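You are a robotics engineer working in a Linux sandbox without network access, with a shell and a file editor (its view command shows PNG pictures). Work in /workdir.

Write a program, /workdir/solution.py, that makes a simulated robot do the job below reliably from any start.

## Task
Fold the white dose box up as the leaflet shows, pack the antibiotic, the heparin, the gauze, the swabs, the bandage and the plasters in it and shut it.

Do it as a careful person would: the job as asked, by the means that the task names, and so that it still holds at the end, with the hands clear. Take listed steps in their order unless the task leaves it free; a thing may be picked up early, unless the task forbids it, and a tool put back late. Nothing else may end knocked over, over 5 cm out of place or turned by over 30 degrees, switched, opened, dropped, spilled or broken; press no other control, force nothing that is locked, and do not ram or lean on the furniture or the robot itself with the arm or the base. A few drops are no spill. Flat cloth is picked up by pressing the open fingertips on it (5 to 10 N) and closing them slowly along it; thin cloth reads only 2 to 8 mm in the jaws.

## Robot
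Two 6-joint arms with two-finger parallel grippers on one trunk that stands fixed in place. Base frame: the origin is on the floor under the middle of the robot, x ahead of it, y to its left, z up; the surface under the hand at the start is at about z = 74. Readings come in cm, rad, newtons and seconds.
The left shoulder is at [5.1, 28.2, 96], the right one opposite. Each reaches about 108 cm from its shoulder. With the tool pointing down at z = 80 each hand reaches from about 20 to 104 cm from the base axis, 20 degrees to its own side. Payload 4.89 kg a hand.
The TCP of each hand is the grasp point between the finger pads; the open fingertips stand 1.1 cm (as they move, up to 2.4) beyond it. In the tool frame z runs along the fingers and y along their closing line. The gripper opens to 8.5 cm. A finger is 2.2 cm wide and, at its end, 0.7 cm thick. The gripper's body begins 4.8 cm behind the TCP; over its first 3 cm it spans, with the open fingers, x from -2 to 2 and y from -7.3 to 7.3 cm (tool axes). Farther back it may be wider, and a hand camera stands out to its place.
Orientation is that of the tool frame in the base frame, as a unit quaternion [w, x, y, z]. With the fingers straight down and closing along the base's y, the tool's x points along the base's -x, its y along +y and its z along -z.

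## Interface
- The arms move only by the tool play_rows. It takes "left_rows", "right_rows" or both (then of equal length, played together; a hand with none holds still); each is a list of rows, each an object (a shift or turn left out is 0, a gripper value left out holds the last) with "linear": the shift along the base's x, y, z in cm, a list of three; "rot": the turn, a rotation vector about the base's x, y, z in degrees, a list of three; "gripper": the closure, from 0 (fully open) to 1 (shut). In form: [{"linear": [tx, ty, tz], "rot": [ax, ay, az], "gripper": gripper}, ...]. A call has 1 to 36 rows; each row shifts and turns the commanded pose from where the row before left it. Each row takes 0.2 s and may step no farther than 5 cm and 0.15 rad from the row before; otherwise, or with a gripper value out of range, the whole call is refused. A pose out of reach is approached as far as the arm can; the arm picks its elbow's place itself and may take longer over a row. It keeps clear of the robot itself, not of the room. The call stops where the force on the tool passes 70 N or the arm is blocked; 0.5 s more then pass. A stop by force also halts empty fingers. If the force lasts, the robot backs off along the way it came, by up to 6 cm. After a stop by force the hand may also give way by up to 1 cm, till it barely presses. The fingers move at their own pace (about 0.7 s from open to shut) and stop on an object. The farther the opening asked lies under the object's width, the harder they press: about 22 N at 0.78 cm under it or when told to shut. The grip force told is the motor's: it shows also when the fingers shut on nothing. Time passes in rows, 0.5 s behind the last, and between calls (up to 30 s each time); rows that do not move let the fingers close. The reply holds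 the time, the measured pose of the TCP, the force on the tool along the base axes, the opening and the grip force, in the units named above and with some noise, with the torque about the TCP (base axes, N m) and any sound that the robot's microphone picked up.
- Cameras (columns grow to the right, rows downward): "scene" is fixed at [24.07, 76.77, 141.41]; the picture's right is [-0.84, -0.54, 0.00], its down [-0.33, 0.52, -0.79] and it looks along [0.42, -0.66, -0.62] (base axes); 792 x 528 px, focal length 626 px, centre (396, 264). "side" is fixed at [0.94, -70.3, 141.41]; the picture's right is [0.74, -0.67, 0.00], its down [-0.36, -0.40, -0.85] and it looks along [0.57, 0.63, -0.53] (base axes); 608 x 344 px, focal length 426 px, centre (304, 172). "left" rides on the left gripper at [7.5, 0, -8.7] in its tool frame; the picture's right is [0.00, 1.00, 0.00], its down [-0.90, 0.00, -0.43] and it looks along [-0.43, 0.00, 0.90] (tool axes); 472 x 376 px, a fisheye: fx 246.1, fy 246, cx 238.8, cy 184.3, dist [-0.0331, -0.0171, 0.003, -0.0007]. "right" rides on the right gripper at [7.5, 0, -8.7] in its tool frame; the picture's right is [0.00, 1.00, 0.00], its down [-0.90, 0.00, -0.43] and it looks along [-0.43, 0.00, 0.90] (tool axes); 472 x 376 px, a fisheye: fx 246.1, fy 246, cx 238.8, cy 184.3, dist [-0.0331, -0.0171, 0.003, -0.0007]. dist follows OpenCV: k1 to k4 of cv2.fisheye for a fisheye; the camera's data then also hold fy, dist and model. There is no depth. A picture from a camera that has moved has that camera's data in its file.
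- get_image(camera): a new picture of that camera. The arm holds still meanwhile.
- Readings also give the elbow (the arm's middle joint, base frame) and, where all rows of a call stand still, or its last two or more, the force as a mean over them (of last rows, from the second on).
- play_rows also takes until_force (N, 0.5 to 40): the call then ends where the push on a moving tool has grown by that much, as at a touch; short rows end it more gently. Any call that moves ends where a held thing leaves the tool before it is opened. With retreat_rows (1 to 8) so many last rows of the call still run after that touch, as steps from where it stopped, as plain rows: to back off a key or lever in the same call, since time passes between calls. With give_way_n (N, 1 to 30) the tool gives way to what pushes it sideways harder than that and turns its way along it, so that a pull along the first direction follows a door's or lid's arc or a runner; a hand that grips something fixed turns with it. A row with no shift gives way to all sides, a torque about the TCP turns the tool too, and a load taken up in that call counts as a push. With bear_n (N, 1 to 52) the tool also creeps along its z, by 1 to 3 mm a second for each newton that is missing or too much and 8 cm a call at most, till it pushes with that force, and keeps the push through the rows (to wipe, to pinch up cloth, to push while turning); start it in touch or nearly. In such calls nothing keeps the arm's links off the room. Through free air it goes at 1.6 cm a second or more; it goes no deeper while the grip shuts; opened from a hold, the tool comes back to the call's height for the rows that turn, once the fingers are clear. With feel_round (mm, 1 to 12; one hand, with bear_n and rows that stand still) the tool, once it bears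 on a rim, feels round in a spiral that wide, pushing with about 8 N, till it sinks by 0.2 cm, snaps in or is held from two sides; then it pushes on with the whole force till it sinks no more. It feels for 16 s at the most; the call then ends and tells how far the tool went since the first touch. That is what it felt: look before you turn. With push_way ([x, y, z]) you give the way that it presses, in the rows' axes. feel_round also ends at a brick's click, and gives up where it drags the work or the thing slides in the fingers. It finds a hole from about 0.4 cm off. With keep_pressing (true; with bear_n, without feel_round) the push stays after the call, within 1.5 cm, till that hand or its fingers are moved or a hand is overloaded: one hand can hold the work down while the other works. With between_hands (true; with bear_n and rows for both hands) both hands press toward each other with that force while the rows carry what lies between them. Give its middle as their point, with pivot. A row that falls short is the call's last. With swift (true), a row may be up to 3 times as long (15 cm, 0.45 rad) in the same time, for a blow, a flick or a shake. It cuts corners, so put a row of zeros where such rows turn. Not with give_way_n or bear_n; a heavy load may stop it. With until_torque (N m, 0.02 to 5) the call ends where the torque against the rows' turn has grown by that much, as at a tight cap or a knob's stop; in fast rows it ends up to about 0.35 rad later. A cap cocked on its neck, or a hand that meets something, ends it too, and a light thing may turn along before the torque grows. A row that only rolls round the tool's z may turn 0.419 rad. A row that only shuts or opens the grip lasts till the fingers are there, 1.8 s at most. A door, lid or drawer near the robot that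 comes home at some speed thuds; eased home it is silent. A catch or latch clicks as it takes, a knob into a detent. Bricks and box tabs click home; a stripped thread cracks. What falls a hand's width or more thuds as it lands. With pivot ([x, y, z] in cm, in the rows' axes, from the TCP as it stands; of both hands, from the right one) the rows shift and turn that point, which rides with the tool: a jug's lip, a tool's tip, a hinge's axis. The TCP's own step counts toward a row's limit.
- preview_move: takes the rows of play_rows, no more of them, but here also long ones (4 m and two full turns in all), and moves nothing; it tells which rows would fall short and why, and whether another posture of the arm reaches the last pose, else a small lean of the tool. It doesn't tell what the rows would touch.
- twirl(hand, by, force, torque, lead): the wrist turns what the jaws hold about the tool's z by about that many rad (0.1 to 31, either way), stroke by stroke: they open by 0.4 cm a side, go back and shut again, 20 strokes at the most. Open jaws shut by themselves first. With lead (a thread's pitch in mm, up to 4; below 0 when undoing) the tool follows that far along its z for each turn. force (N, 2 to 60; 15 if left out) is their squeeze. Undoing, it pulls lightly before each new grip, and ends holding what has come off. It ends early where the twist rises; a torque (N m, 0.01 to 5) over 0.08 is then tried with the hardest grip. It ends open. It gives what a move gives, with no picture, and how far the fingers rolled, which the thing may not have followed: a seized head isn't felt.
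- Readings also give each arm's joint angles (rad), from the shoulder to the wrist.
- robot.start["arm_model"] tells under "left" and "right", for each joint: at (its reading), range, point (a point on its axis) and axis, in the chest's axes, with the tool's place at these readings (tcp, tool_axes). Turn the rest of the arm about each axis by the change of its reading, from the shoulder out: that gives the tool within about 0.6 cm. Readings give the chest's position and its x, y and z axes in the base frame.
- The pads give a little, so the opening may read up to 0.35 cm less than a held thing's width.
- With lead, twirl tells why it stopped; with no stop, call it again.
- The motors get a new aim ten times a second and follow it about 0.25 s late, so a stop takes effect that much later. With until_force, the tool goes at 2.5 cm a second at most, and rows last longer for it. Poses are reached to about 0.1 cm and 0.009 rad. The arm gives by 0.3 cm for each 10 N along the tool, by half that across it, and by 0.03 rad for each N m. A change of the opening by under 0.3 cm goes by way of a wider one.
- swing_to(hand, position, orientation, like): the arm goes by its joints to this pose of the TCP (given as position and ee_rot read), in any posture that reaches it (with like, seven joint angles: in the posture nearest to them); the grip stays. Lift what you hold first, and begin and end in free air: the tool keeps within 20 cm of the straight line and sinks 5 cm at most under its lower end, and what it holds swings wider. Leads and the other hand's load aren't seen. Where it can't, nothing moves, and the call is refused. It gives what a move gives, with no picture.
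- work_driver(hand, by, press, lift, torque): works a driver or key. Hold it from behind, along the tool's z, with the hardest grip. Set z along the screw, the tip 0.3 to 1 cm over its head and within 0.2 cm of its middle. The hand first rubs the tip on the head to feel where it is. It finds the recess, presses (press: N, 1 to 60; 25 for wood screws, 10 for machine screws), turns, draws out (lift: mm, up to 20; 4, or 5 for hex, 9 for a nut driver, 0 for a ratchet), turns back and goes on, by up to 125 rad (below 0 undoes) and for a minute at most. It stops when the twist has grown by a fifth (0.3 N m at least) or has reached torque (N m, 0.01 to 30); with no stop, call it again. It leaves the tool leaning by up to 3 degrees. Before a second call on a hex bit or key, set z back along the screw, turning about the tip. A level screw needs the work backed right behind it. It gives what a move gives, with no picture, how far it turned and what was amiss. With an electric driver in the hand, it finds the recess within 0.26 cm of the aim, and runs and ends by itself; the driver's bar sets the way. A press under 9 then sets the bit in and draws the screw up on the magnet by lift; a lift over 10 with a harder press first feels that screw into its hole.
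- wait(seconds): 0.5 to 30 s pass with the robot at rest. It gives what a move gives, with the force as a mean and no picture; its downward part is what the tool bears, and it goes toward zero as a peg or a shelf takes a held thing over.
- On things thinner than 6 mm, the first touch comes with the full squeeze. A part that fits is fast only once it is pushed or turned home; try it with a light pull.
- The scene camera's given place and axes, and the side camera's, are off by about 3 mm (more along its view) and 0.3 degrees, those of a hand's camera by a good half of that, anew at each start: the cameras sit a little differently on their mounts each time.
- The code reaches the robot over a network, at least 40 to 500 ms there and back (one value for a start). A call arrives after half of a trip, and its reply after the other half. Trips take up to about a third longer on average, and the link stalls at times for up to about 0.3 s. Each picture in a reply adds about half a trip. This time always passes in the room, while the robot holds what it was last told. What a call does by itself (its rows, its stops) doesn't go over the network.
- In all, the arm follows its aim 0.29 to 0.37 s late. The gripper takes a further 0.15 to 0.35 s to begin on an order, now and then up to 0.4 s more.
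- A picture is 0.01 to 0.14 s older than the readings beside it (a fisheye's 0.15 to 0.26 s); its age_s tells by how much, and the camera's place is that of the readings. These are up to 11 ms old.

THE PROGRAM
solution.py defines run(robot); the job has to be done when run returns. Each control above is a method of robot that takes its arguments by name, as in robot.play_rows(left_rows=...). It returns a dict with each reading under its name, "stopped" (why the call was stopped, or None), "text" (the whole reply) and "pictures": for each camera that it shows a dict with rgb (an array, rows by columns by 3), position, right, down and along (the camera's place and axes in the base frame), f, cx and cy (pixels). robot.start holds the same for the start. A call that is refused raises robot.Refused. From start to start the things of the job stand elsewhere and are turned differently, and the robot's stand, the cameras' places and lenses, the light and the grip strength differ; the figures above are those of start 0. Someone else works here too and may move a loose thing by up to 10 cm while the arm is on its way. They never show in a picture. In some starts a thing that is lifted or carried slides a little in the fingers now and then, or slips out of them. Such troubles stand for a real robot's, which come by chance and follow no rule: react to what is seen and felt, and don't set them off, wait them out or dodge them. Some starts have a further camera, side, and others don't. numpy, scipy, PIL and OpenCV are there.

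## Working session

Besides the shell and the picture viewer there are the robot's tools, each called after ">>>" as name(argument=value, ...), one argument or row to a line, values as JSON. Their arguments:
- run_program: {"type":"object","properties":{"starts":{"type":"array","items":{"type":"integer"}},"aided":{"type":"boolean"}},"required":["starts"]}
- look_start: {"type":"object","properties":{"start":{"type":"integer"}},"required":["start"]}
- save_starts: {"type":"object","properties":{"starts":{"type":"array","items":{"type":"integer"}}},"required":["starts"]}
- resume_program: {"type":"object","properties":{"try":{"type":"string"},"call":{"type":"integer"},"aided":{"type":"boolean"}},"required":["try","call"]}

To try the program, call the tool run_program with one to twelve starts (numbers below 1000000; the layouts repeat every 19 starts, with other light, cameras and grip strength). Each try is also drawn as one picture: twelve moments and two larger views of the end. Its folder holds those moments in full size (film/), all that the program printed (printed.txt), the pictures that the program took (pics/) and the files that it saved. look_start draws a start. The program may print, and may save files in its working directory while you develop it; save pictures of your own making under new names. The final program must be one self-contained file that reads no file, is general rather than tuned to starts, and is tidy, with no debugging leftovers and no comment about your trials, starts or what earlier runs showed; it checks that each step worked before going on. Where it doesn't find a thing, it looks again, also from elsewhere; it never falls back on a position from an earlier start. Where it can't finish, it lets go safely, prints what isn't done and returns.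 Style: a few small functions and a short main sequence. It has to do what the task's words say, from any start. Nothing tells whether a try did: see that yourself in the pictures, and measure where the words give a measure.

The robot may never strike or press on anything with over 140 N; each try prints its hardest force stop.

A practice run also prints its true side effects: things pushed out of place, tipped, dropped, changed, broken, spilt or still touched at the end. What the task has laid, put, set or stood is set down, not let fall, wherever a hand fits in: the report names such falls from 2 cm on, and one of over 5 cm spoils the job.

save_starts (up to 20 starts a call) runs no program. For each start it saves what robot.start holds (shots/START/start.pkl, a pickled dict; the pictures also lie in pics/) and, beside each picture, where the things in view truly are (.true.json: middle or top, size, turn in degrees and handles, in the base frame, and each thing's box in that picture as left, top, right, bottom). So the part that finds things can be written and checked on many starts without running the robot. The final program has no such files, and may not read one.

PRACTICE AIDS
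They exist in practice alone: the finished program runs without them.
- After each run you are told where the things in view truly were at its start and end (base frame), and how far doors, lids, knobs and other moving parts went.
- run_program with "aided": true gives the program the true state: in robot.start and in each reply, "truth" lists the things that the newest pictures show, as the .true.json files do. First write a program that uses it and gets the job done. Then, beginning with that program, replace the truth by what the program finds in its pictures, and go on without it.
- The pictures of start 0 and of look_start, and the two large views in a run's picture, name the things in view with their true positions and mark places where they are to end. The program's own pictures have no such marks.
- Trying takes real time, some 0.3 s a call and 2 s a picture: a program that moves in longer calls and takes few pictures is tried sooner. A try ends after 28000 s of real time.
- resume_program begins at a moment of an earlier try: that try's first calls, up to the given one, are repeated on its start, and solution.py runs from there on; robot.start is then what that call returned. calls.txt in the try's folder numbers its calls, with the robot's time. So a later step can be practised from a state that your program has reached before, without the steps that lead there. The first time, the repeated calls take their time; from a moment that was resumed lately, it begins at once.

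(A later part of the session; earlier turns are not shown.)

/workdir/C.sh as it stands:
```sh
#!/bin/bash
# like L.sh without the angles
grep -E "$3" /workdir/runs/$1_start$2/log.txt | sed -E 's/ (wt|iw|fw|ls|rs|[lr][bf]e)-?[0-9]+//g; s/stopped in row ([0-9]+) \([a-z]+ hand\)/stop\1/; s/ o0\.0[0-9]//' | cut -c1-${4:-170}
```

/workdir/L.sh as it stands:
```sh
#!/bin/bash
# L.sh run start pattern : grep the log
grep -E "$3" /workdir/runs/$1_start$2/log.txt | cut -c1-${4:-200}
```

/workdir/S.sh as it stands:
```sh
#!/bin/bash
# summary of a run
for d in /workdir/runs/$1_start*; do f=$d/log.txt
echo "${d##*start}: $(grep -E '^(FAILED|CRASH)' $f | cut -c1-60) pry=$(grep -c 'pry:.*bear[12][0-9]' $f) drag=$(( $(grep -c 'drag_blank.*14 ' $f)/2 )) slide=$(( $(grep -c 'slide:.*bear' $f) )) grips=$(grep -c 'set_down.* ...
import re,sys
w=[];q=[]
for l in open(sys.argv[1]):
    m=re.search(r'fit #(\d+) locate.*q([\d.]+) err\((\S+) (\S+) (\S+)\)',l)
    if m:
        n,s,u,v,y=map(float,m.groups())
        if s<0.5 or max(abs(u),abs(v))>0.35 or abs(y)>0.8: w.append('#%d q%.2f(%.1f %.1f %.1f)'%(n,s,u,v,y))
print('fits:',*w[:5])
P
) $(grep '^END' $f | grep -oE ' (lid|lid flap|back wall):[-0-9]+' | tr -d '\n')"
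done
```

>>> run_program(
  starts=[8,14,15,17,18,0],
  aided=true,
)

```text
start 8: the program ran to its end; ended at 1103 s after 481 calls; force stops 0; side effects: dose gauze was dropped, not set down; gauze was let fall 5 cm into its place; picture: runs/057_start8/film.png
truly, at the start (base frame, cm): white dose box middle [65.5, 6.3, 74.1], turned 163.0 degrees; antibiotic middle [71.4, 44.8, 75.1], turned 164.0 degrees; white dose box inside top [65.5, 6.1, 74.3], turned 163.0 degrees; heparin middle [57.3, 38.1, 75.0], turned -111.0 degrees; gauze middle [85.4, 32.4, 75.0], turned 30.0 degrees; swabs middle [74.6, -35.4, 75.1], turned -111.0 degrees; bandage middle [72.0, -51.8, 75.2], turned -30.0 degrees; plasters middle [95.5, -40.9, 74.9], turned -61.0 degrees; white dose box right front ear middle [56.0, 22.1, 74.1], turned to -0.0 degrees (shut 90.0, open 0.0); white dose box inner wall middle [71.0, 23.7, 74.1], turned to -0.0 degrees (shut 90.0, open 0.0); white dose box wall top middle [70.1, 20.9, 74.1], turned to -0.0 degrees (shut 90.0, open 0.0); white dose box front wall middle [69.2, 18.0, 74.1], turned to -0.0 degrees (shut 90.0, open 0.0); white dose box left lid wing middle [70.4, -20.9, 74.1], turned to 0.0 degrees (shut 90.0, open 0.0); white dose box lid flap middle [54.9, -27.6, 74.1], turned to 0.0 degrees (shut 90.0, open 0.0); white dose box lid middle [58.3, -16.7, 74.1], turned to 0.0 degrees (shut 90.0, open 0.0); white dose box right side middle [52.4, 10.4, 74.1], turned to 0.0 degrees (shut 90.0, open 0.0)
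truly, at the end (base frame, cm): white dose box middle [66.1, 7.4, 74.1], turned 179.0 degrees; antibiotic middle [67.1, 2.5, 75.4], turned 89.0 degrees; white dose box inside top [66.1, 7.2, 74.3], turned 179.0 degrees; heparin middle [67.3, 10.4, 75.3], turned 89.0 degrees; gauze middle [60.5, 11.9, 75.3], turned -1.0 degrees; swabs middle [72.9, 10.5, 75.4], turned 179.0 degrees; bandage middle [72.8, 3.4, 75.5], turned -1.0 degrees; plasters middle [60.4, 3.9, 75.2], turned -1.0 degrees; white dose box wall top middle [66.2, 16.7, 79.5], turned to 77.7 degrees (shut 90.0, open 0.0); white dose box front wall middle [66.2, 17.0, 76.8], turned to 89.6 degrees (shut 90.0, open 0.0); white dose box right front ear middle [58.0, 16.8, 76.8], turned to 89.6 degrees (shut 90.0, open 0.0); white dose box inner wall middle [66.2, 16.3, 77.0], turned to 101.3 degrees (shut 90.0, open 0.0); white dose box lid flap middle [66.2, 16.0, 76.6], turned to 87.5 degrees (shut 90.0, open 0.0); white dose box left front ear middle [74.5, 16.6, 76.8], turned to 89.6 degrees (shut 90.0, open 0.0); white dose box lid middle [66.0, 6.8, 79.1], turned to 92.7 degrees (shut 90.0, open 0.0); white dose box right lid wing middle [55.6, 7.3, 77.0], turned to 95.8 degrees (shut 90.0, open 0.0)
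truly, parts that move: white dose box right front ear turns from 90 (shut) to 0 (open) degrees: -0 at the start, -2.6 to 158.8 on the way, 89.6 at the end; white dose box inner wall turns from 90 (shut) to 0 (open) degrees: -0 at the start, -0 to 123.4 on the way, 101.3 at the end; white dose box wall top turns from 90 (shut) to 0 (open) degrees: -0 at the start, -0 to 80.4 on the way, 77.7 at the end; white dose box front wall turns from 90 (shut) to 0 (open) degrees: -0 at the start, -0.1 to 90.8 on the way, 89.6 at the end; white dose box left lid wing turns from 90 (shut) to 0 (open) degrees: 0 at the start, 0 to 172 on the way, 96.6 at the end; white dose box lid flap turns from 90 (shut) to 0 (open) degrees: 0 at the start, 0 to 136.6 on the way, 87.5 at the end; white dose box lid turns from 90 (shut) to 0 (open) degrees: 0 at the start, -2.4 to 92.7 on the way, 92.7 at the end; white dose box right side turns from 90 (shut) to 0 (open) degrees: 0 at the start, 0 to 135.7 on the way, 90.8 at the end
The box is folded, packed and shut.

start 14: the program ran to its end; ended at 1242 s after 582 calls; force stops 0; side effects: dose gauze was dropped, not set down; gauze was let fall 7 cm into its place; picture: runs/057_start14/film.png
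truly, at the start (base frame, cm): white dose box middle [61.2, -1.8, 74.1], turned 162.0 degrees; antibiotic middle [46.8, 24.6, 75.1], turned -131.0 degrees; white dose box inside top [61.2, -1.9, 74.3], turned 162.0 degrees; heparin middle [70.8, 27.6, 75.0], turned 68.0 degrees; gauze middle [49.4, 33.4, 75.0], turned -179.0 degrees; swabs middle [55.2, -56.1, 75.1], turned -176.0 degrees; bandage middle [53.3, -47.4, 75.2], turned 99.0 degrees; plasters middle [71.0, -46.5, 74.9], turned 155.0 degrees; white dose box lid flap middle [50.3, -35.5, 74.1], turned to 0.0 degrees (shut 90.0, open 0.0); white dose box right front ear middle [51.9, 14.1, 74.1], turned to -0.0 degrees (shut 90.0, open 0.0); white dose box left lid wing middle [65.8, -29.0, 74.1], turned to 0.0 degrees (shut 90.0, open 0.0); white dose box inner wall middle [66.9, 15.6, 74.1], turned to -0.0 degrees (shut 90.0, open 0.0); white dose box lid middle [53.8, -24.7, 74.1], turned to 0.0 degrees (shut 90.0, open 0.0); white dose box wall top middle [66.0, 12.8, 74.1], turned to -0.0 degrees (shut 90.0, open 0.0); white dose box front wall middle [65.0, 9.9, 74.1], turned to -0.0 degrees (shut 90.0, open 0.0); white dose box right side middle [48.1, 2.5, 74.1], turned to 0.0 degrees (shut 90.0, open 0.0)
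truly, at the end (base frame, cm): white dose box middle [59.0, 0.5, 74.1], turned 179.0 degrees; antibiotic middle [60.1, -4.3, 75.4], turned -92.0 degrees; white dose box inside top [59.0, 0.4, 74.3], turned 179.0 degrees; heparin middle [60.3, 3.8, 75.3], turned 89.0 degrees; gauze middle [53.2, 3.4, 75.3], turned 175.0 degrees; swabs middle [65.8, 3.6, 75.4], turned 179.0 degrees; bandage middle [65.8, -3.3, 75.5], turned 179.0 degrees; plasters middle [53.5, -3.0, 75.2], turned -2.0 degrees; white dose box wall top middle [59.3, 9.9, 79.5], turned to 77.0 degrees (shut 90.0, open 0.0); white dose box front wall middle [59.3, 10.2, 76.8], turned to 89.6 degrees (shut 90.0, open 0.0); white dose box right front ear middle [51.0, 10.1, 76.8], turned to 89.6 degrees (shut 90.0, open 0.0); white dose box lid flap middle [59.3, 9.1, 77.5], turned to 88.0 degrees (shut 90.0, open 0.0); white dose box inner wall middle [59.3, 9.5, 77.0], turned to 102.0 degrees (shut 90.0, open 0.0); white dose box left front ear middle [67.5, 9.7, 76.8], turned to 89.6 degrees (shut 90.0, open 0.0); white dose box lid middle [59.0, -0.2, 79.6], turned to 91.7 degrees (shut 90.0, open 0.0); white dose box right lid wing middle [48.6, 0.5, 77.5], turned to 97.0 degrees (shut 90.0, open 0.0)
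truly, parts that move: white dose box lid flap turns from 90 (shut) to 0 (open) degrees: 0 at the start, 0 to 137.1 on the way, 88 at the end; white dose box right front ear turns from 90 (shut) to 0 (open) degrees: -0 at the start, -13.2 to 161.8 on the way, 89.6 at the end; white dose box left lid wing turns from 90 (shut) to 0 (open) degrees: 0 at the start, 0 to 172 on the way, 99 at the end; white dose box inner wall turns from 90 (shut) to 0 (open) degrees: -0 at the start, -0 to 123.5 on the way, 102 at the end; white dose box lid turns from 90 (shut) to 0 (open) degrees: 0 at the start, -2.8 to 91.8 on the way, 91.7 at the end; white dose box wall top turns from 90 (shut) to 0 (open) degrees: -0 at the start, -0 to 80.4 on the way, 77 at the end; white dose box front wall turns from 90 (shut) to 0 (open) degrees: -0 at the start, -0.1 to 90.6 on the way, 89.6 at the end; white dose box right side turns from 90 (shut) to 0 (open) degrees: 0 at the start, 0 to 141 on the way, 89.5 at the end
The box is folded, packed and shut.

start 15: the program ran to its end; ended at 1269 s after 509 calls; force stops 0; side effects: dose gauze was dropped, not set down; dose heparin was dropped, not set down; heparin was let fall 5 cm into its place; gauze was let fall 6 cm into its place; picture: runs/057_start15/film.png
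truly, at the start (base frame, cm): white dose box middle [70.1, 15.9, 74.1], turned -176.0 degrees; antibiotic middle [62.2, 43.2, 75.1], turned -130.0 degrees; white dose box inside top [70.1, 15.8, 74.3], turned -176.0 degrees; heparin middle [47.9, 51.2, 75.0], turned -72.0 degrees; gauze middle [76.4, 48.6, 75.0], turned 15.0 degrees; swabs middle [47.9, -29.2, 75.1], turned -61.0 degrees; bandage middle [61.1, -43.3, 75.2], turned 94.0 degrees; plasters middle [85.6, -40.3, 74.9], turned 121.0 degrees; white dose box lid flap middle [72.4, -19.5, 74.1], turned to 0.0 degrees (shut 90.0, open 0.0); white dose box right lid wing middle [58.9, -9.3, 74.1], turned to 0.0 degrees (shut 90.0, open 0.0); white dose box lid middle [71.7, -8.1, 74.1], turned to 0.0 degrees (shut 90.0, open 0.0); white dose box inner wall middle [68.9, 34.1, 74.1], turned to -0.0 degrees (shut 90.0, open 0.0); white dose box wall top middle [69.1, 31.2, 74.1], turned to -0.0 degrees (shut 90.0, open 0.0); white dose box front wall middle [69.3, 28.2, 74.1], turned to -0.0 degrees (shut 90.0, open 0.0); white dose box right front ear middle [55.5, 27.3, 74.1], turned to -0.0 degrees (shut 90.0, open 0.0); white dose box left lid wing middle [84.4, -7.7, 74.1], turned to 0.0 degrees (shut 90.0, open 0.0)
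truly, at the end (base frame, cm): white dose box middle [68.0, 12.1, 74.1], turned -178.0 degrees; antibiotic middle [69.2, 7.4, 75.4], turned -88.0 degrees; white dose box inside top [68.0, 11.9, 74.3], turned -178.0 degrees; heparin middle [68.9, 14.4, 76.4], turned 92.0 degrees; gauze middle [62.2, 14.6, 75.3], turned 4.0 degrees; swabs middle [74.3, 15.5, 75.4], turned -177.0 degrees; bandage middle [74.8, 8.4, 75.5], turned -178.0 degrees; plasters middle [62.5, 8.1, 75.2], turned -178.0 degrees; white dose box wall top middle [67.6, 21.5, 79.5], turned to 77.8 degrees (shut 90.0, open 0.0); white dose box front wall middle [67.6, 21.8, 76.8], turned to 89.6 degrees (shut 90.0, open 0.0); white dose box right front ear middle [59.4, 21.1, 76.7], turned to 89.6 degrees (shut 90.0, open 0.0); white dose box inner wall middle [67.6, 21.1, 77.0], turned to 101.2 degrees (shut 90.0, open 0.0); white dose box lid flap middle [67.6, 20.6, 76.6], turned to 85.8 degrees (shut 90.0, open 0.0); white dose box left front ear middle [75.8, 21.8, 76.8], turned to 89.6 degrees (shut 90.0, open 0.0); white dose box lid middle [68.0, 11.4, 79.1], turned to 94.0 degrees (shut 90.0, open 0.0); white dose box right side middle [56.9, 11.6, 76.8], turned to 91.3 degrees (shut 90.0, open 0.0)
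truly, parts that move: white dose box lid flap turns from 90 (shut) to 0 (open) degrees: 0 at the start, -0.1 to 137.1 on the way, 85.8 at the end; white dose box right lid wing turns from 90 (shut) to 0 (open) degrees: 0 at the start, 0 to 168.8 on the way, 97.5 at the end; white dose box lid turns from 90 (shut) to 0 (open) degrees: 0 at the start, -2.6 to 94 on the way, 94 at the end; white dose box inner wall turns from 90 (shut) to 0 (open) degrees: -0 at the start, -0 to 123.4 on the way, 101.2 at the end; white dose box wall top turns from 90 (shut) to 0 (open) degrees: -0 at the start, -0 to 80.8 on the way, 77.8 at the end; white dose box front wall turns from 90 (shut) to 0 (open) degrees: -0 at the start, -0.1 to 90.6 on the way, 89.6 at the end; white dose box right front ear turns from 90 (shut) to 0 (open) degrees: -0 at the start, -10.5 to 162.7 on the way, 89.6 at the end; white dose box left lid wing turns from 90 (shut) to 0 (open) degrees: 0 at the start, 0 to 171.4 on the way, 99.3 at the end
The box is folded, packed and shut.

start 17: the program ran to its end; ended at 940 s after 411 calls; force stops 0; side effects: none; picture: runs/057_start17/film.png
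truly, at the start (base frame, cm): white dose box middle [61.7, 4.3, 74.1], turned -168.0 degrees; antibiotic middle [68.9, 39.2, 75.1], turned 50.0 degrees; white dose box inside top [61.7, 4.1, 74.3], turned -168.0 degrees; heparin middle [54.0, 42.0, 75.0], turned 55.0 degrees; gauze middle [88.9, 25.8, 75.0], turned 171.0 degrees; swabs middle [58.2, -40.8, 75.1], turned 161.0 degrees; bandage middle [49.6, -39.5, 75.2], turned 149.0 degrees; plasters middle [81.9, -50.6, 74.9], turned -66.0 degrees; white dose box inner wall middle [58.0, 22.2, 74.1], turned to -0.0 degrees (shut 90.0, open 0.0); white dose box wall top middle [58.6, 19.3, 74.1], turned to -0.0 degrees (shut 90.0, open 0.0); white dose box front wall middle [59.2, 16.4, 74.1], turned to -0.0 degrees (shut 90.0, open 0.0); white dose box left front ear middle [72.7, 19.0, 74.1], turned to -0.0 degrees (shut 90.0, open 0.0); white dose box right front ear middle [45.7, 13.5, 74.1], turned to -0.0 degrees (shut 90.0, open 0.0); white dose box lid flap middle [68.8, -30.5, 74.1], turned to 0.0 degrees (shut 90.0, open 0.0); white dose box right lid wing middle [54.0, -22.3, 74.1], turned to 0.0 degrees (shut 90.0, open 0.0); white dose box lid middle [66.5, -19.4, 74.1], turned to 0.0 degrees (shut 90.0, open 0.0)
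truly, at the end (base frame, cm): white dose box middle [62.6, 9.0, 74.1], turned -177.0 degrees; antibiotic middle [64.2, 4.5, 75.4], turned 93.0 degrees; white dose box inside top [62.6, 8.8, 74.3], turned -177.0 degrees; heparin middle [63.5, 15.0, 77.9], turned 92.0 degrees; gauze middle [88.9, 25.8, 75.0], turned 171.0 degrees; swabs middle [58.2, -40.8, 75.1], turned 161.0 degrees; bandage middle [49.6, -39.5, 75.2], turned 149.0 degrees; plasters middle [81.9, -50.6, 74.9], turned -66.0 degrees; white dose box wall top middle [62.2, 18.3, 79.5], turned to 77.6 degrees (shut 90.0, open 0.0); white dose box left side middle [73.8, 9.5, 76.8], turned to 88.6 degrees (shut 90.0, open 0.0); white dose box inner wall middle [62.2, 17.9, 77.0], turned to 101.4 degrees (shut 90.0, open 0.0); white dose box front wall middle [62.2, 18.7, 76.8], turned to 89.6 degrees (shut 90.0, open 0.0); white dose box left front ear middle [70.5, 18.7, 76.9], turned to 89.6 degrees (shut 90.0, open 0.0); white dose box left back ear middle [71.3, 0.0, 76.9], turned to 89.3 degrees (shut 90.0, open 0.0); white dose box right side middle [51.5, 8.5, 76.8], turned to 90.6 degrees (shut 90.0, open 0.0); white dose box right front ear middle [54.0, 17.9, 76.8], turned to 89.6 degrees (shut 90.0, open 0.0)
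truly, parts that move: white dose box inner wall turns from 90 (shut) to 0 (open) degrees: -0 at the start, -0 to 125.4 on the way, 101.4 at the end; white dose box wall top turns from 90 (shut) to 0 (open) degrees: -0 at the start, -0 to 80.5 on the way, 77.6 at the end; white dose box front wall turns from 90 (shut) to 0 (open) degrees: -0 at the start, -0.1 to 92.7 on the way, 89.6 at the end; white dose box left front ear turns from 90 (shut) to 0 (open) degrees: -0 at the start, -17.5 to 161.4 on the way, 89.6 at the end; white dose box right front ear turns from 90 (shut) to 0 (open) degrees: -0 at the start, -14.3 to 161.1 on the way, 89.6 at the end; white dose box lid flap turns from 90 (shut) to 0 (open) degrees: 0 at the start, 0 to 135.8 on the way, 77.5 at the end; white dose box right lid wing turns from 90 (shut) to 0 (open) degrees: 0 at the start, 0 to 168.2 on the way, 97.1 at the end; white dose box lid turns from 90 (shut) to 0 (open) degrees: 0 at the start, -2.8 to 10.1 on the way, -0.3 at the end
Stopped: the heparin cannot be gripped. Not done: pack the box; shut the lid.

start 18: the program ran to its end; ended at 1308 s after 541 calls; force stops 0; side effects: none; picture: runs/057_start18/film.png
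truly, at the start (base frame, cm): white dose box middle [78.0, -2.9, 74.1], turned -169.0 degrees; antibiotic middle [62.8, 34.4, 75.1], turned 70.0 degrees; white dose box inside top [78.0, -3.1, 74.3], turned -169.0 degrees; heparin middle [67.1, 43.6, 75.0], turned 8.0 degrees; gauze middle [77.1, 32.0, 75.0], turned -15.0 degrees; swabs middle [68.6, -53.9, 75.1], turned 172.0 degrees; bandage middle [83.7, -49.5, 75.2], turned 88.0 degrees; plasters middle [63.0, -41.3, 74.9], turned -43.0 degrees; white dose box right lid wing middle [70.2, -29.4, 74.1], turned to 0.0 degrees (shut 90.0, open 0.0); white dose box right back ear middle [66.8, -17.6, 74.1], turned to 0.0 degrees (shut 90.0, open 0.0); white dose box right front ear middle [62.1, 6.4, 74.1], turned to -0.0 degrees (shut 90.0, open 0.0); white dose box lid middle [82.7, -26.6, 74.1], turned to 0.0 degrees (shut 90.0, open 0.0); white dose box lid flap middle [84.9, -37.7, 74.1], turned to 0.0 degrees (shut 90.0, open 0.0); white dose box back wall middle [80.4, -15.0, 74.1], turned to -0.0 degrees (shut 90.0, open 0.0); white dose box right side middle [64.4, -5.6, 74.1], turned to 0.0 degrees (shut 90.0, open 0.0); white dose box inner wall middle [74.4, 15.0, 74.1], turned to -0.0 degrees (shut 90.0, open 0.0)
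truly, at the end (base frame, cm): white dose box middle [71.2, 4.2, 74.1], turned -178.0 degrees; antibiotic middle [72.2, -0.4, 75.4], turned 91.0 degrees; white dose box inside top [71.2, 4.0, 74.3], turned -178.0 degrees; heparin middle [72.0, 7.7, 75.3], turned 92.0 degrees; gauze middle [65.3, 7.6, 75.3], turned 2.0 degrees; swabs middle [77.7, 7.5, 75.4], turned -178.0 degrees; bandage middle [77.9, 0.4, 75.5], turned 2.0 degrees; plasters middle [65.7, 0.2, 75.2], turned 1.0 degrees; white dose box wall top middle [70.9, 13.5, 79.5], turned to 77.9 degrees (shut 90.0, open 0.0); white dose box front wall middle [70.9, 13.9, 76.8], turned to 89.6 degrees (shut 90.0, open 0.0); white dose box right front ear middle [62.7, 13.3, 76.8], turned to 89.6 degrees (shut 90.0, open 0.0); white dose box inner wall middle [70.9, 13.1, 77.0], turned to 101.1 degrees (shut 90.0, open 0.0); white dose box lid flap middle [71.0, 12.8, 76.6], turned to 88.1 degrees (shut 90.0, open 0.0); white dose box left front ear middle [79.2, 13.7, 76.8], turned to 89.6 degrees (shut 90.0, open 0.0); white dose box lid middle [71.2, 3.7, 79.1], turned to 92.1 degrees (shut 90.0, open 0.0); white dose box right lid wing middle [60.8, 3.7, 77.0], turned to 97.0 degrees (shut 90.0, open 0.0)
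truly, parts that move: white dose box right lid wing turns from 90 (shut) to 0 (open) degrees: 0 at the start, 0 to 167.9 on the way, 97 at the end; white dose box right back ear turns from 90 (shut) to 0 (open) degrees: 0 at the start, -8.9 to 162.3 on the way, 89.6 at the end; white dose box right front ear turns from 90 (shut) to 0 (open) degrees: -0 at the start, -8.9 to 161.2 on the way, 89.6 at the end; white dose box lid turns from 90 (shut) to 0 (open) degrees: 0 at the start, -2.8 to 92.1 on the way, 92.1 at the end; white dose box lid flap turns from 90 (shut) to 0 (open) degrees: 0 at the start, 0 to 137.7 on the way, 88.1 at the end; white dose box back wall turns from 90 (shut) to 0 (open) degrees: -0 at the start, -0.1 to 90.2 on the way, 90 at the end; white dose box right side turns from 90 (shut) to 0 (open) degrees: 0 at the start, 0 to 139 on the way, 89.5 at the end; white dose box inner wall turns from 90 (shut) to 0 (open) degrees: -0 at the start, -0 to 123.6 on the way, 101.1 at the end
The box is folded, packed and shut.

start 0: the program ran to its end; ended at 1684 s after 801 calls; force stops 0; side effects: dose box lid is still touched; dose gauze was dropped, not set down; gauze was let fall 6 cm into its place; picture: runs/057_start0/film.png
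truly, at the start (base frame, cm): white dose box middle [63.8, 9.6, 74.1], turned 163.0 degrees; antibiotic middle [55.8, 41.5, 75.1], turned 90.0 degrees; white dose box inside top [63.8, 9.4, 74.3], turned 163.0 degrees; heparin middle [88.8, 38.4, 75.0], turned -105.0 degrees; gauze middle [65.1, 38.9, 75.0], turned -122.0 degrees; swabs middle [77.2, -33.1, 75.1], turned 83.0 degrees; bandage middle [56.0, -33.6, 75.2], turned -12.0 degrees; plasters middle [64.1, -50.2, 74.9], turned -92.0 degrees; white dose box right front ear middle [54.3, 25.4, 74.1], turned to -0.0 degrees (shut 90.0, open 0.0); white dose box wall top middle [68.4, 24.2, 74.1], turned to -0.0 degrees (shut 90.0, open 0.0); white dose box front wall middle [67.5, 21.3, 74.1], turned to -0.0 degrees (shut 90.0, open 0.0); white dose box inner wall middle [69.3, 27.0, 74.1], turned to -0.0 degrees (shut 90.0, open 0.0); white dose box lid middle [56.6, -13.5, 74.1], turned to 0.0 degrees (shut 90.0, open 0.0); white dose box lid flap middle [53.2, -24.3, 74.1], turned to 0.0 degrees (shut 90.0, open 0.0); white dose box right lid wing middle [44.3, -10.0, 74.1], turned to 0.0 degrees (shut 90.0, open 0.0); white dose box right side middle [50.7, 13.7, 74.1], turned to 0.0 degrees (shut 90.0, open 0.0)
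truly, at the end (base frame, cm): white dose box middle [64.8, 10.1, 74.1], turned 176.0 degrees; antibiotic middle [65.6, 5.1, 75.4], turned 86.0 degrees; white dose box inside top [64.8, 9.9, 74.3], turned 176.0 degrees; heparin middle [66.1, 13.5, 75.3], turned 87.0 degrees; gauze middle [59.4, 13.7, 75.3], turned 177.0 degrees; swabs middle [71.8, 12.7, 75.4], turned -3.0 degrees; bandage middle [71.3, 5.8, 75.5], turned -4.0 degrees; plasters middle [59.1, 6.6, 75.2], turned -3.0 degrees; white dose box lid flap middle [63.9, -2.9, 97.6], turned to 76.3 degrees (shut 90.0, open 0.0); white dose box lid middle [63.9, -3.6, 87.8], turned to 23.1 degrees (shut 90.0, open 0.0); white dose box right lid wing middle [53.6, -0.9, 88.4], turned to 96.4 degrees (shut 90.0, open 0.0); white dose box left lid wing middle [75.1, -2.4, 88.4], turned to 79.8 degrees (shut 90.0, open 0.0); white dose box back wall middle [64.1, -0.9, 76.4], turned to 58.7 degrees (shut 90.0, open 0.0); white dose box left back ear middle [72.4, 0.2, 76.9], turned to 89.3 degrees (shut 90.0, open 0.0); white dose box right back ear middle [55.9, 1.3, 76.9], turned to 89.1 degrees (shut 90.0, open 0.0); white dose box left side middle [76.0, 9.3, 76.8], turned to 88.6 degrees (shut 90.0, open 0.0)
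truly, parts that move: white dose box right front ear turns from 90 (shut) to 0 (open) degrees: -0 at the start, -10 to 161.1 on the way, 89.6 at the end; white dose box wall top turns from 90 (shut) to 0 (open) degrees: -0 at the start, -0 to 81.2 on the way, 77.4 at the end; white dose box front wall turns from 90 (shut) to 0 (open) degrees: -0 at the start, -0 to 90.6 on the way, 90.5 at the end; white dose box inner wall turns from 90 (shut) to 0 (open) degrees: -0 at the start, -0 to 124.1 on the way, 101.5 at the end; white dose box lid turns from 90 (shut) to 0 (open) degrees: 0 at the start, -2.3 to 40.3 on the way, 23.1 at the end; white dose box lid flap turns from 90 (shut) to 0 (open) degrees: 0 at the start, 0 to 134.2 on the way, 76.3 at the end; white dose box right lid wing turns from 90 (shut) to 0 (open) degrees: 0 at the start, 0 to 168.1 on the way, 96.4 at the end; white dose box right side turns from 90 (shut) to 0 (open) degrees: 0 at the start, 0 to 139.5 on the way, 89 at the end
Stopped: the lid does not stay shut. Not done: shut the lid.
```

```bash
cd /workdir; ./S.sh 057; for s in 8 14 15 17 18 0; do echo "--- $s"; ./C.sh 057 $s "INJECTED|NATURAL|left the tool|FAILED|draw:.*bear4 .*|force" 150 | awk '!/draw/ || (++n%2==0)' | head -24; done
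```

```text
0: FAILED the lid does not stay shut pry=12 drag=2 slide=0 grips=7 tabs=4 reach= fits:  lid:23 lid flap:76 back wall:59
14:  pry=9 drag=6 slide=0 grips=6 tabs=4 reach= fits: #208 q0.79(-0.1 -2.9 -0.1)  lid flap:88 lid:92 back wall:88
15:  pry=9 drag=2 slide=0 grips=4 tabs=5 reach= fits:  lid flap:86 lid:94 back wall:88
17: FAILED the heparin cannot be gripped pry=7 drag=2 slide=0 grips=1 tabs=4 reach= fits:  lid flap:78 lid:-0 back wall:-0
18:  pry=8 drag=2 slide=0 grips=7 tabs=4 reach= fits:  lid:92 lid flap:88 back wall:90
8:  pry=9 drag=3 slide=0 grips=6 tabs=5 reach= fits:  lid flap:88 lid:93 back wall:89
--- 8
#189 416.1 fold_ear:924.rise r(-10.26 -5.46 4.96) F(-0.7 -0.7 0.0) o1.83 | err(-0.01 0.23 -0.5) !! stop3: the held thing left the tool; the commanded 
   INJECTED heparin at v=8.2 -> (array([1.3, 1.5, 2.6]), 'yaw', -89, 'tilt', 160)
#334 757.5 carry:706 l(4.38 23.44 7.73) F(-1.5 -0.4 1.3) o3.84 | err(0.17 0.01 -0.1) lf78 !! stop10: the held thing left the tool; the commanded pose 
   NATURAL SLIP
#347 782.5 grip:668 l(14.40 25.30 3.42) F(0.2 0.4 -0.3) o3.82 | err(0.15 -0.02 -0.1) lf78 rlw96 !! stop3: the held thing left the tool; the commanded 
   INJECTED gauze at v=8.4 -> (array([-5.8,  4.4,  1.3]), 'yaw', 0, 'tilt', 180)
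   INJECTED swabs at v=-22.3 -> (array([  7.1, -23.5,   1.4]), 'yaw', -3, 'tilt', 0)
   INJECTED plasters at v=-10.1 -> (array([ -1.9, -17.1,   1.2]), 'yaw', 64, 'tilt', 180)
--- 14
   INJECTED heparin at v=11.4 -> (array([ 1.1, 12.3,  3.8]), 'yaw', 90, 'tilt', 54)
#383 817.9 draw:623.bear4 l(1.11 14.25 5.63) F(-0.4 0.1 -0.5) | err(0.08 0.56 -0.1) 
   INJECTED gauze at v=7.1 -> (array([-6. ,  2.8,  1.3]), 'yaw', -4, 'tilt', 180)
   INJECTED swabs at v=-26.2 -> (array([  4. , -26.2,   1.4]), 'yaw', 2, 'tilt', 0)
   INJECTED plasters at v=-9.5 -> (array([  0.7, -11.2,   2.6]), 'yaw', 14, 'tilt', 91)
#493 1034.8 draw:623.bear4 r(0.05 -21.36 3.76) F(-0.3 -0.0 -1.0) | err(-0.06 -0.05 -0.1) llw99 rlw97 
#519 1083.3 draw:623.bear4 r(0.17 -21.34 1.95) F(-0.8 0.4 -0.6) | err(-0.05 -0.06 0.1) llw99 rlw97 
--- 15
   INJECTED heparin at v=8.5 -> (array([0.9, 2.2, 2.5]), 'yaw', -90, 'tilt', 162)
   INJECTED gauze at v=7.4 -> (array([-5.7,  2.8,  1.3]), 'yaw', 1, 'tilt', 180)
   INJECTED swabs at v=-28.4 -> (array([ -2.4, -30.6,   1.4]), 'yaw', -1, 'tilt', 180)
#301 771.3 draw:623.bear4 r(-0.04 -22.46 2.09) F(-0.6 0.7 -0.5) | err(-0.02 -0.01 0.2) llw100 rlw98 
#323 820.2 draw:623.bear4 r(-0.09 -22.65 2.37) F(-0.8 0.0 0.1) | err(-0.08 -0.00 0.1) llw100 rlw98 
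   INJECTED plasters at v=-9.8 -> (array([-2.3, -9.4,  4.1]), 'yaw', -80, 'tilt', 90)
#410 1015.8 draw:623.bear4 l(-5.45 -4.56 8.12) F(0.0 0.0 -0.1) | err(0.00 -0.09 0.1) llw100 rlw98 lf78 
#433 1064.2 draw:623.bear4 l(-5.66 -4.55 2.18) F(0.8 -2.5 4.5) | err(0.05 -0.08 -0.0) llw100 rlw98 lf78 
#454 1108.2 draw:623.bear4 l(-5.47 -4.17 2.19) F(-2.6 -1.4 5.5) | err(0.06 -0.06 -0.1) rlw98 llw99 lf78 
--- 17
#87 184.3 fold_ear:924.rise l(-10.30 5.65 4.94) F(-4.6 6.0 17.0) o1.93 g2 | err(-0.00 0.04 -0.3) !! stop3: the held thing left the tool; the commanded
   INJECTED heparin at v=7.1 -> (array([1.4, 6.3, 4. ]), 'yaw', -90, 'tilt', 51)
#300 714.4 draw:623.bear4 l(1.11 3.97 6.36) F(0.4 -0.3 -0.3) | err(0.06 0.18 -0.2) llw99 rlw97 
#352 821.7 draw:623.bear4 l(0.96 3.91 6.14) F(0.0 0.2 -0.5) | err(0.15 0.13 -0.3) llw99 rlw97 
#404 928.7 draw:623.bear4 l(0.86 4.06 6.26) F(0.1 -0.1 0.0) | err(0.17 0.13 -0.1) llw99 rlw97 
FAILED the heparin cannot be gripped
--- 18
   INJECTED heparin at v=11.4 -> (array([ 1. , 12.3,  3.8]), 'yaw', -90, 'tilt', 54)
#308 740.3 draw:623.bear4 l(1.43 14.03 5.13) F(-0.5 0.5 -0.5) | err(-0.07 0.58 0.3) 
   INJECTED gauze at v=10.1 -> None
   INJECTED swabs at v=-29.1 -> (array([  3.2, -29. ,   1.4]), 'yaw', -6, 'tilt', 0)
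#394 931.6 draw:623.bear4 r(0.39 -22.62 2.57) F(0.2 -0.1 2.3) | err(-0.09 -0.02 0.2) llw100 rlw97 
   INJECTED plasters at v=-12.4 -> (array([ -5.8, -12.4,   1.2]), 'yaw', -2, 'tilt', 0)
#456 1084.1 draw:623.bear4 r(-0.33 -21.56 1.31) F(0.3 0.3 1.1) | err(-0.05 0.04 0.2) llw100 rlw97 
#482 1140.7 draw:623.bear4 r(-0.67 -21.21 1.72) F(-0.0 -0.4 -0.4) | err(-0.13 0.02 0.2) rlw97 llw100 
--- 0
   INJECTED heparin at v=9.4 -> (array([ 0.5, 13. ,  4. ]), 'yaw', -47, 'tilt', 90)
#317 710.0 draw:623.bear4 l(2.24 14.68 7.86) F(0.0 0.0 0.2) | err(0.13 0.07 0.5) 
#350 760.2 draw:623.bear4 l(2.21 14.77 8.35) F(-0.6 0.1 7.3) | err(0.07 0.10 0.4) 
#383 809.4 draw:623.bear4 l(1.85 14.98 8.37) F(0.6 -0.1 5.8) | err(0.14 0.04 0.5) 
   INJECTED gauze at v=6.4 -> (array([-5.6,  6.4,  1.3]), 'yaw', 3, 'tilt', 0)
#431 906.4 draw:623.bear4 l(-5.62 3.95 2.39) F(-0.8 0.9 5.7) | err(0.04 0.07 0.2) llw99 
#451 945.6 draw:623.bear4 l(-5.54 4.09 2.38) F(-0.1 2.4 5.1) | err(-0.06 0.07 0.1) llw99 
#471 984.7 draw:623.bear4 l(-5.29 4.06 2.39) F(1.2 1.7 4.4) | err(-0.08 0.08 0.1) llw99 
   INJECTED swabs at v=-26.9 -> (array([  7.1, -27. ,   3.6]), 'yaw', 52, 'tilt', 44)
#522 1084.8 draw:623.bear4 r(0.54 -22.35 4.29) F(-0.8 -0.8 0.0) | err(-0.06 0.09 0.3) rlw97 llw90 
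#552 1137.7 draw:623.bear4 r(0.76 -22.26 4.01) F(0.5 0.8 -0.3) | err(-0.08 0.09 0.2) rlw97 llw81 
#582 1190.8 draw:623.bear4 r(0.61 -22.34 3.10) F(-0.1 -0.8 0.4) | err(-0.07 0.12 0.3) rlw97 llw80 
#625 1291.8 carry:706 r(-3.00 -27.87 9.07) F(0.1 -1.4 -0.4) o4.13 | err(0.19 -0.10 -0.1) lf76 rlw97 llw80 !! stop16: the held thing left the tool; the
   NATURAL SLIP
   INJECTED plasters at v=-12.4 -> (array([ -5.7, -12.6,   1.2]), 'yaw', 0, 'tilt', 0)
#658 1358.0 draw:623.bear4 r(-0.43 -21.53 1.31) F(-0.6 -0.3 0.4) | err(-0.08 0.01 0.1) rlw97 llw80 
#683 1407.2 draw:623.bear4 r(-0.43 -21.41 1.54) F(0.1 -0.6 -0.8) | err(-0.07 0.17 0.1) rlw97 llw80 
FAILED the lid does not stay shut
```

```bash
cd /workdir && ./L.sh 057 14 "^#(19[0-9]|20[0-9]|21[0-6]) |fit #(19|20|21)[0-9]|shows #(19|20|21)[0-9]|^==" 170; ./L.sh 057 14 "." 170 | tail -30
```

```text
== find the blank #0 
== make room #15 
== fold the sides up #118 {'left': [0.233, 0.15, -0.052, -0.002, 0.003, -0.001], 'right': [0.198, 0.042, -0.013, 0.001, 0.002, 0.002]}
== fold the front ears in #146 
== fold the front wall and roll it in #169 
#190 375.4 roll_inner_wall:1016.bear18 l(-0.03 7.95 0.94) F(0.3 -14.5 -7.8) o0.00 | err(-0.07 -0.10 -0.2) iw122 fw91 wt57 rfe90 lfe90 lbe-4 ls88 
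#191 377.2 roll_inner_wall:1017.bear16 l(-0.04 7.97 0.94) F(1.5 -13.3 -5.8) o0.00 | err(-0.06 -0.20 -0.2) iw121 fw91 wt58 rfe90 lfe90 lbe-4 ls88 
#192 379.6 roll_inner_wall:1018.hold_down25 l(0.01 7.99 0.38) F(-4.6 -9.2 25.2) o0.00 | err(-0.06 -0.20 -0.2) iw120 fw90 wt59 rfe90 lfe90 lbe-4 ls88 
#193 382.0 locate:464.rise r(0.00 -4.87 10.23) F(-1.3 -0.4 0.1) o0.00 | err(-0.16 -0.31 0.0) iw120 fw90 wt59 rfe90 lfe90 rs88 ls88 
#194 383.2 locate:464.rise r(0.01 -4.95 11.99) F(0.2 0.1 -0.4) o0.00 | err(-0.16 -0.31 0.0) iw120 fw90 wt59 rfe90 lfe90 rs88 ls88 
#195 385.6 locate:466.look r(2.34 -24.04 18.82) F(-0.4 0.4 -0.2) o0.00 | err(-0.16 -0.31 0.0) iw120 fw90 wt59 rfe90 lfe90 rs88 ls88 
   fit #196 locate:467 (58.0 0.4 -2.2) q0.73 err(0.13 0.17 -0.0) iw120 fw90 wt59 rfe90 lfe90 rs88 ls88
#197 389.4 seat_tabs:1028 r(-8.62 9.00 7.47) F(-0.1 -0.0 0.3) o0.00 | err(0.13 0.17 -0.0) iw120 fw90 wt59 rfe90 lfe90 rs88 ls88 
#198 391.6 seat_tabs:1030.bear8 r(-8.54 9.05 6.66) F(-0.0 0.3 7.7) o0.00 | err(0.13 0.17 -0.0) iw120 fw90 wt60 rfe90 lfe90 rs88 ls88 
#199 393.8 seat_tabs:1030.bear16 r(-8.55 9.05 6.64) F(0.6 -1.9 16.2) o0.00 | err(0.13 0.17 -0.0) iw119 fw90 wt60 rfe90 lfe90 rs88 ls88 
#200 396.0 seat_tabs:1030.bear26 r(-8.54 9.04 6.59) F(-2.2 -2.1 26.9) o0.00 | err(0.13 0.17 0.1) iw112 fw90 wt68 rfe90 lfe90 rs88 ls88 
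#201 398.2 seat_tabs:1030.bear36 r(-8.53 8.86 6.28) F(-2.5 -9.4 34.1) o0.00 | err(0.13 0.07 0.1) iw100 fw90 wt80 rfe90 lfe90 rs89 ls89 !! heard: click, click
#202 399.4 seat_tabs:1033.rise r(-8.56 9.04 7.40) F(0.4 0.3 0.6) o0.00 | err(0.13 0.07 0.1) iw100 fw90 wt80 rfe90 lfe90 rs89 ls89 
#203 400.5 seat_tabs:1033.rise r(-8.56 8.96 8.98) F(0.3 -1.2 -0.2) o0.00 | err(0.13 0.07 0.1) iw100 fw90 wt80 rfe90 lfe90 rs89 ls89 
#204 402.5 seat_tabs:1034 r(-13.02 0.01 10.00) F(0.1 0.9 -0.2) o0.00 | err(0.03 0.07 -0.1) iw100 fw90 wt80 rfe90 lfe90 rs89 ls89 
#205 404.9 fold_front:1048 r(0.08 -21.97 15.98) F(0.4 0.1 -0.1) o0.00 | err(0.03 0.07 -0.0) iw100 fw90 wt80 rfe90 lfe90 rs89 ls89 
#206 406.5 fold_front:1049 l(0.06 6.30 11.42) F(-1.0 0.1 0.7) o0.00 | err(0.04 -0.03 -0.0) wt79 iw100 fw90 lfe90 rfe90 ls89 rs89 
== fold the back ears in #206 
#207 410.9 locate:466.look l(2.41 -0.09 18.84) F(-0.1 0.1 -0.5) o0.00 | err(0.04 -0.03 -0.1) wt79 ls89 iw100 fw90 lfe90 lbe-4 
   fit #208 locate:467 (57.8 -2.4 -2.1) q0.79 err(-0.09 -2.85 -0.1) wt79 ls89 iw100 fw90 lfe90 lbe-4
#209 415.0 pin:484 l(-0.05 2.08 7.08) F(-0.0 0.1 -0.5) o0.00 | err(-0.09 -2.85 -0.1) wt79 iw100 fw90 rs89 ls89 rfe90 lfe90 
#210 418.2 pin:485 l(0.05 2.06 1.10) F(-1.2 0.3 -0.1) o0.00 | err(-0.09 -2.85 -0.1) iw100 fw90 wt79 rs89 ls89 rfe90 lfe90 
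#211 420.6 pin:486.hold_down45 l(0.08 2.01 0.85) F(-11.3 0.3 43.7) o0.00 | err(-0.08 -2.85 0.0) iw100 fw90 wt79 rs89 ls89 rfe90 lfe90 
#212 422.1 locate:466.look r(2.51 -24.04 18.94) F(-0.1 0.4 -0.9) o0.00 | err(-0.08 -2.85 0.0) iw100 fw90 wt79 rs89 ls89 rfe90 lfe90 
   fit #213 locate:467 (58.1 0.5 -2.1) q0.74 err(0.07 0.13 0.0) iw100 fw90 wt79 rs89 ls89 rfe90 lfe90
#214 424.2 pin:483.rise l(-0.05 -0.88 10.12) F(-0.2 -0.2 0.0) o0.00 | err(0.07 0.13 0.0) wt79 iw100 fw90 rs89 ls89 rfe90 lfe90 
#215 425.4 pin:483.rise l(-0.03 -0.89 12.02) F(0.7 0.1 0.6) o0.00 | err(0.07 0.13 0.0) wt79 iw100 fw90 rs89 ls89 rfe90 lfe90 
#216 426.8 pin:484 l(-0.01 1.96 6.96) F(0.1 0.6 0.0) o0.00 | err(0.07 0.13 0.0) wt79 iw100 fw90 lfe90 rfe90 ls89 rs89 
== fold the back wall up #234 
== fold the wings and the flap in #268 
== pack the box #317 
== shut the lid #548 
#559 1165.6 lift_lid:1076 r(0.00 -33.57 3.22) F(-0.3 0.8 -0.2) o0.00 | err(-0.12 -0.37 0.0) lf79 wt77 iw102 fw90 lfe90 lid-2 ls89 rfe90 
#560 1166.7 lift_lid:1076 r(-0.03 -33.14 2.93) F(-0.2 -0.2 -0.2) o0.00 | err(-0.12 -0.37 0.0) lf78 wt77 iw102 fw90 lfe90 lid-1 ls89 rfe90 
#561 1167.9 lift_lid:1076 r(0.02 -31.90 2.69) F(-0.3 -0.0 0.2) o0.00 | err(-0.12 -0.37 0.0) lf78 wt77 iw102 fw90 lfe90 ls89 rfe90 
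#562 1175.9 lift_lid:1078 r(-0.01 -11.43 16.65) F(0.4 -0.6 0.7) o0.00 | err(-0.12 -0.27 0.0) lid8 wt77 iw102 fw90 lfe90 lf78 rlw97 llw99 
#563 1177.1 lift_lid:1078 r(-0.04 -9.92 16.86) F(-0.2 -1.0 -1.5) o0.00 | err(-0.12 -0.27 0.1) lid8 wt77 iw102 fw90 lfe90 lf78 rlw97 llw99 
#564 1179.0 swing_lid:1161 r(0.01 -3.27 15.20) F(-0.2 -2.1 0.2) o0.00 | err(-0.12 -0.27 0.1) lid32 wt77 iw102 fw90 lfe90 lf78 rlw97 llw99 
#565 1180.2 swing_lid:1161 r(0.03 -2.22 14.39) F(1.6 -0.9 1.0) o0.00 | err(-0.12 -0.27 0.1) lid39 wt77 iw102 fw90 lfe90 lf78 rlw97 llw99 
#566 1181.4 swing_lid:1161 r(-0.02 -0.90 13.48) F(-1.4 -0.6 0.4) o0.00 | err(-0.12 -0.27 0.1) lid47 wt77 iw102 fw90 lfe90 lf78 rlw97 llw99 
#567 1182.6 swing_lid:1161 r(0.01 0.42 12.42) F(1.5 -0.9 0.1) o0.00 | err(-0.12 -0.27 0.1) lid55 wt77 iw102 fw90 lfe90 lf78 rlw97 llw99 
#568 1183.8 swing_lid:1161 r(0.05 1.40 11.36) F(-0.7 -3.0 1.8) o0.00 | err(-0.12 -0.27 0.1) lid61 wt77 lf83 iw102 fw90 lfe90 rlw97 llw99 
#569 1184.9 swing_lid:1161 r(-0.05 2.19 9.85) F(1.0 -1.5 1.8) o0.00 | err(-0.12 -0.27 0.1) lid70 lf97 wt77 iw102 fw90 lfe90 rlw97 llw99 
#570 1186.1 swing_lid:1161 r(-0.04 2.53 8.70) F(0.0 -2.0 2.4) o0.00 | err(-0.12 -0.27 0.1) lid76 lf103 wt77 iw102 fw90 lfe90 rlw97 llw99 
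#571 1187.3 swing_lid:1161 r(-0.03 2.72 7.57) F(0.8 -0.2 4.5) o0.00 | err(-0.12 -0.27 0.1) lid81 wt77 lf106 iw102 fw90 lfe90 rlw97 llw99 
#572 1189.1 park:458.rise l(4.10 9.63 21.24) F(-0.8 0.1 -0.3) o0.00 | err(-0.12 -0.17 0.5) lid82 lf95 wt77 iw102 fw90 rlw97 llw99 bw90 
#573 1192.3 park:459 l(-4.08 31.93 23.96) F(-0.5 -0.0 -0.4) o0.00 | err(-0.12 -0.17 0.5) lid82 lf95 wt77 iw102 fw90 rlw97 llw99 bw90 
#574 1194.8 press_lid:1169 r(0.00 2.73 5.42) F(0.7 -0.8 2.6) o0.00 | err(-0.12 -0.17 0.5) lid92 wt77 lf88 iw102 fw90 rlw97 llw99 bw90 !! stopped in row 10 (right hand): F
#575 1197.6 press_lid:1171.bear12 r(0.01 2.74 5.40) F(-2.7 -1.0 12.0) o0.00 | err(-0.12 -0.17 0.5) lid92 wt77 lf88 iw102 fw90 rlw97 llw99 bw90 
#576 1223.3 press_lid:1172.wait l(-4.22 31.95 23.99) F(0.0 -0.1 -0.2) o0.00 r(0.03 2.74 5.40) F(-2.0 -0.6 12.7) o0.00 | err(-0.12 -0.17 0.4) lid92 wt77 lf88 iw102 fw90 rl
#577 1224.7 press_lid:1173.rise r(0.05 2.76 13.50) F(-1.2 0.5 -0.5) o0.00 | err(-0.12 -0.17 0.4) lid92 wt77 lf88 iw102 fw90 rlw97 llw99 bw88 
#578 1235.3 is_shut:1179.wait l(-4.20 31.95 23.98) F(0.5 -0.4 0.6) o0.00 r(0.04 2.77 13.50) F(0.4 -0.8 0.0) o0.00 | err(-0.12 -0.17 0.4) lid92 wt77 lf88 iw102 fw90 rlw97 
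#579 1237.5 is_shut:1180.look r(4.43 -13.04 14.97) F(-0.0 0.5 1.4) o0.00 | err(-0.12 -0.17 0.3) lbe90 bw88 lid92 rbe90 llw99 ls90 rlw97 rs90 
   pack #580 antibiotic None None
   pack #580 heparin None None
   pack #580 gauze None None
   pack #580 swabs None None
   pack #580 bandage None None
   pack #580 plasters None None
#581 1239.3 park:458.rise r(4.35 -13.03 21.86) F(0.4 0.5 -0.5) o0.00 | err(-0.12 -0.17 0.3) lbe90 bw88 lid92 rbe90 llw99 ls90 rlw97 rs90 
#582 1242.1 park:459 r(-3.89 -47.98 24.09) F(0.2 -0.1 0.6) o0.00 | err(-0.12 -0.17 0.4) wt77 fw90 rfe90 lf88 iw102 lfe90 lid92 rlw97 
END {'antibiotic': ([60.1, -4.3, 75.4], 0), 'heparin': ([60.3, 3.8, 75.3], 0), 'gauze': ([53.2, 3.4, 75.3], 180), 'swabs': ([65.8, 3.6, 75.4], 0), 'bandage': ([65.8, -3.3
```

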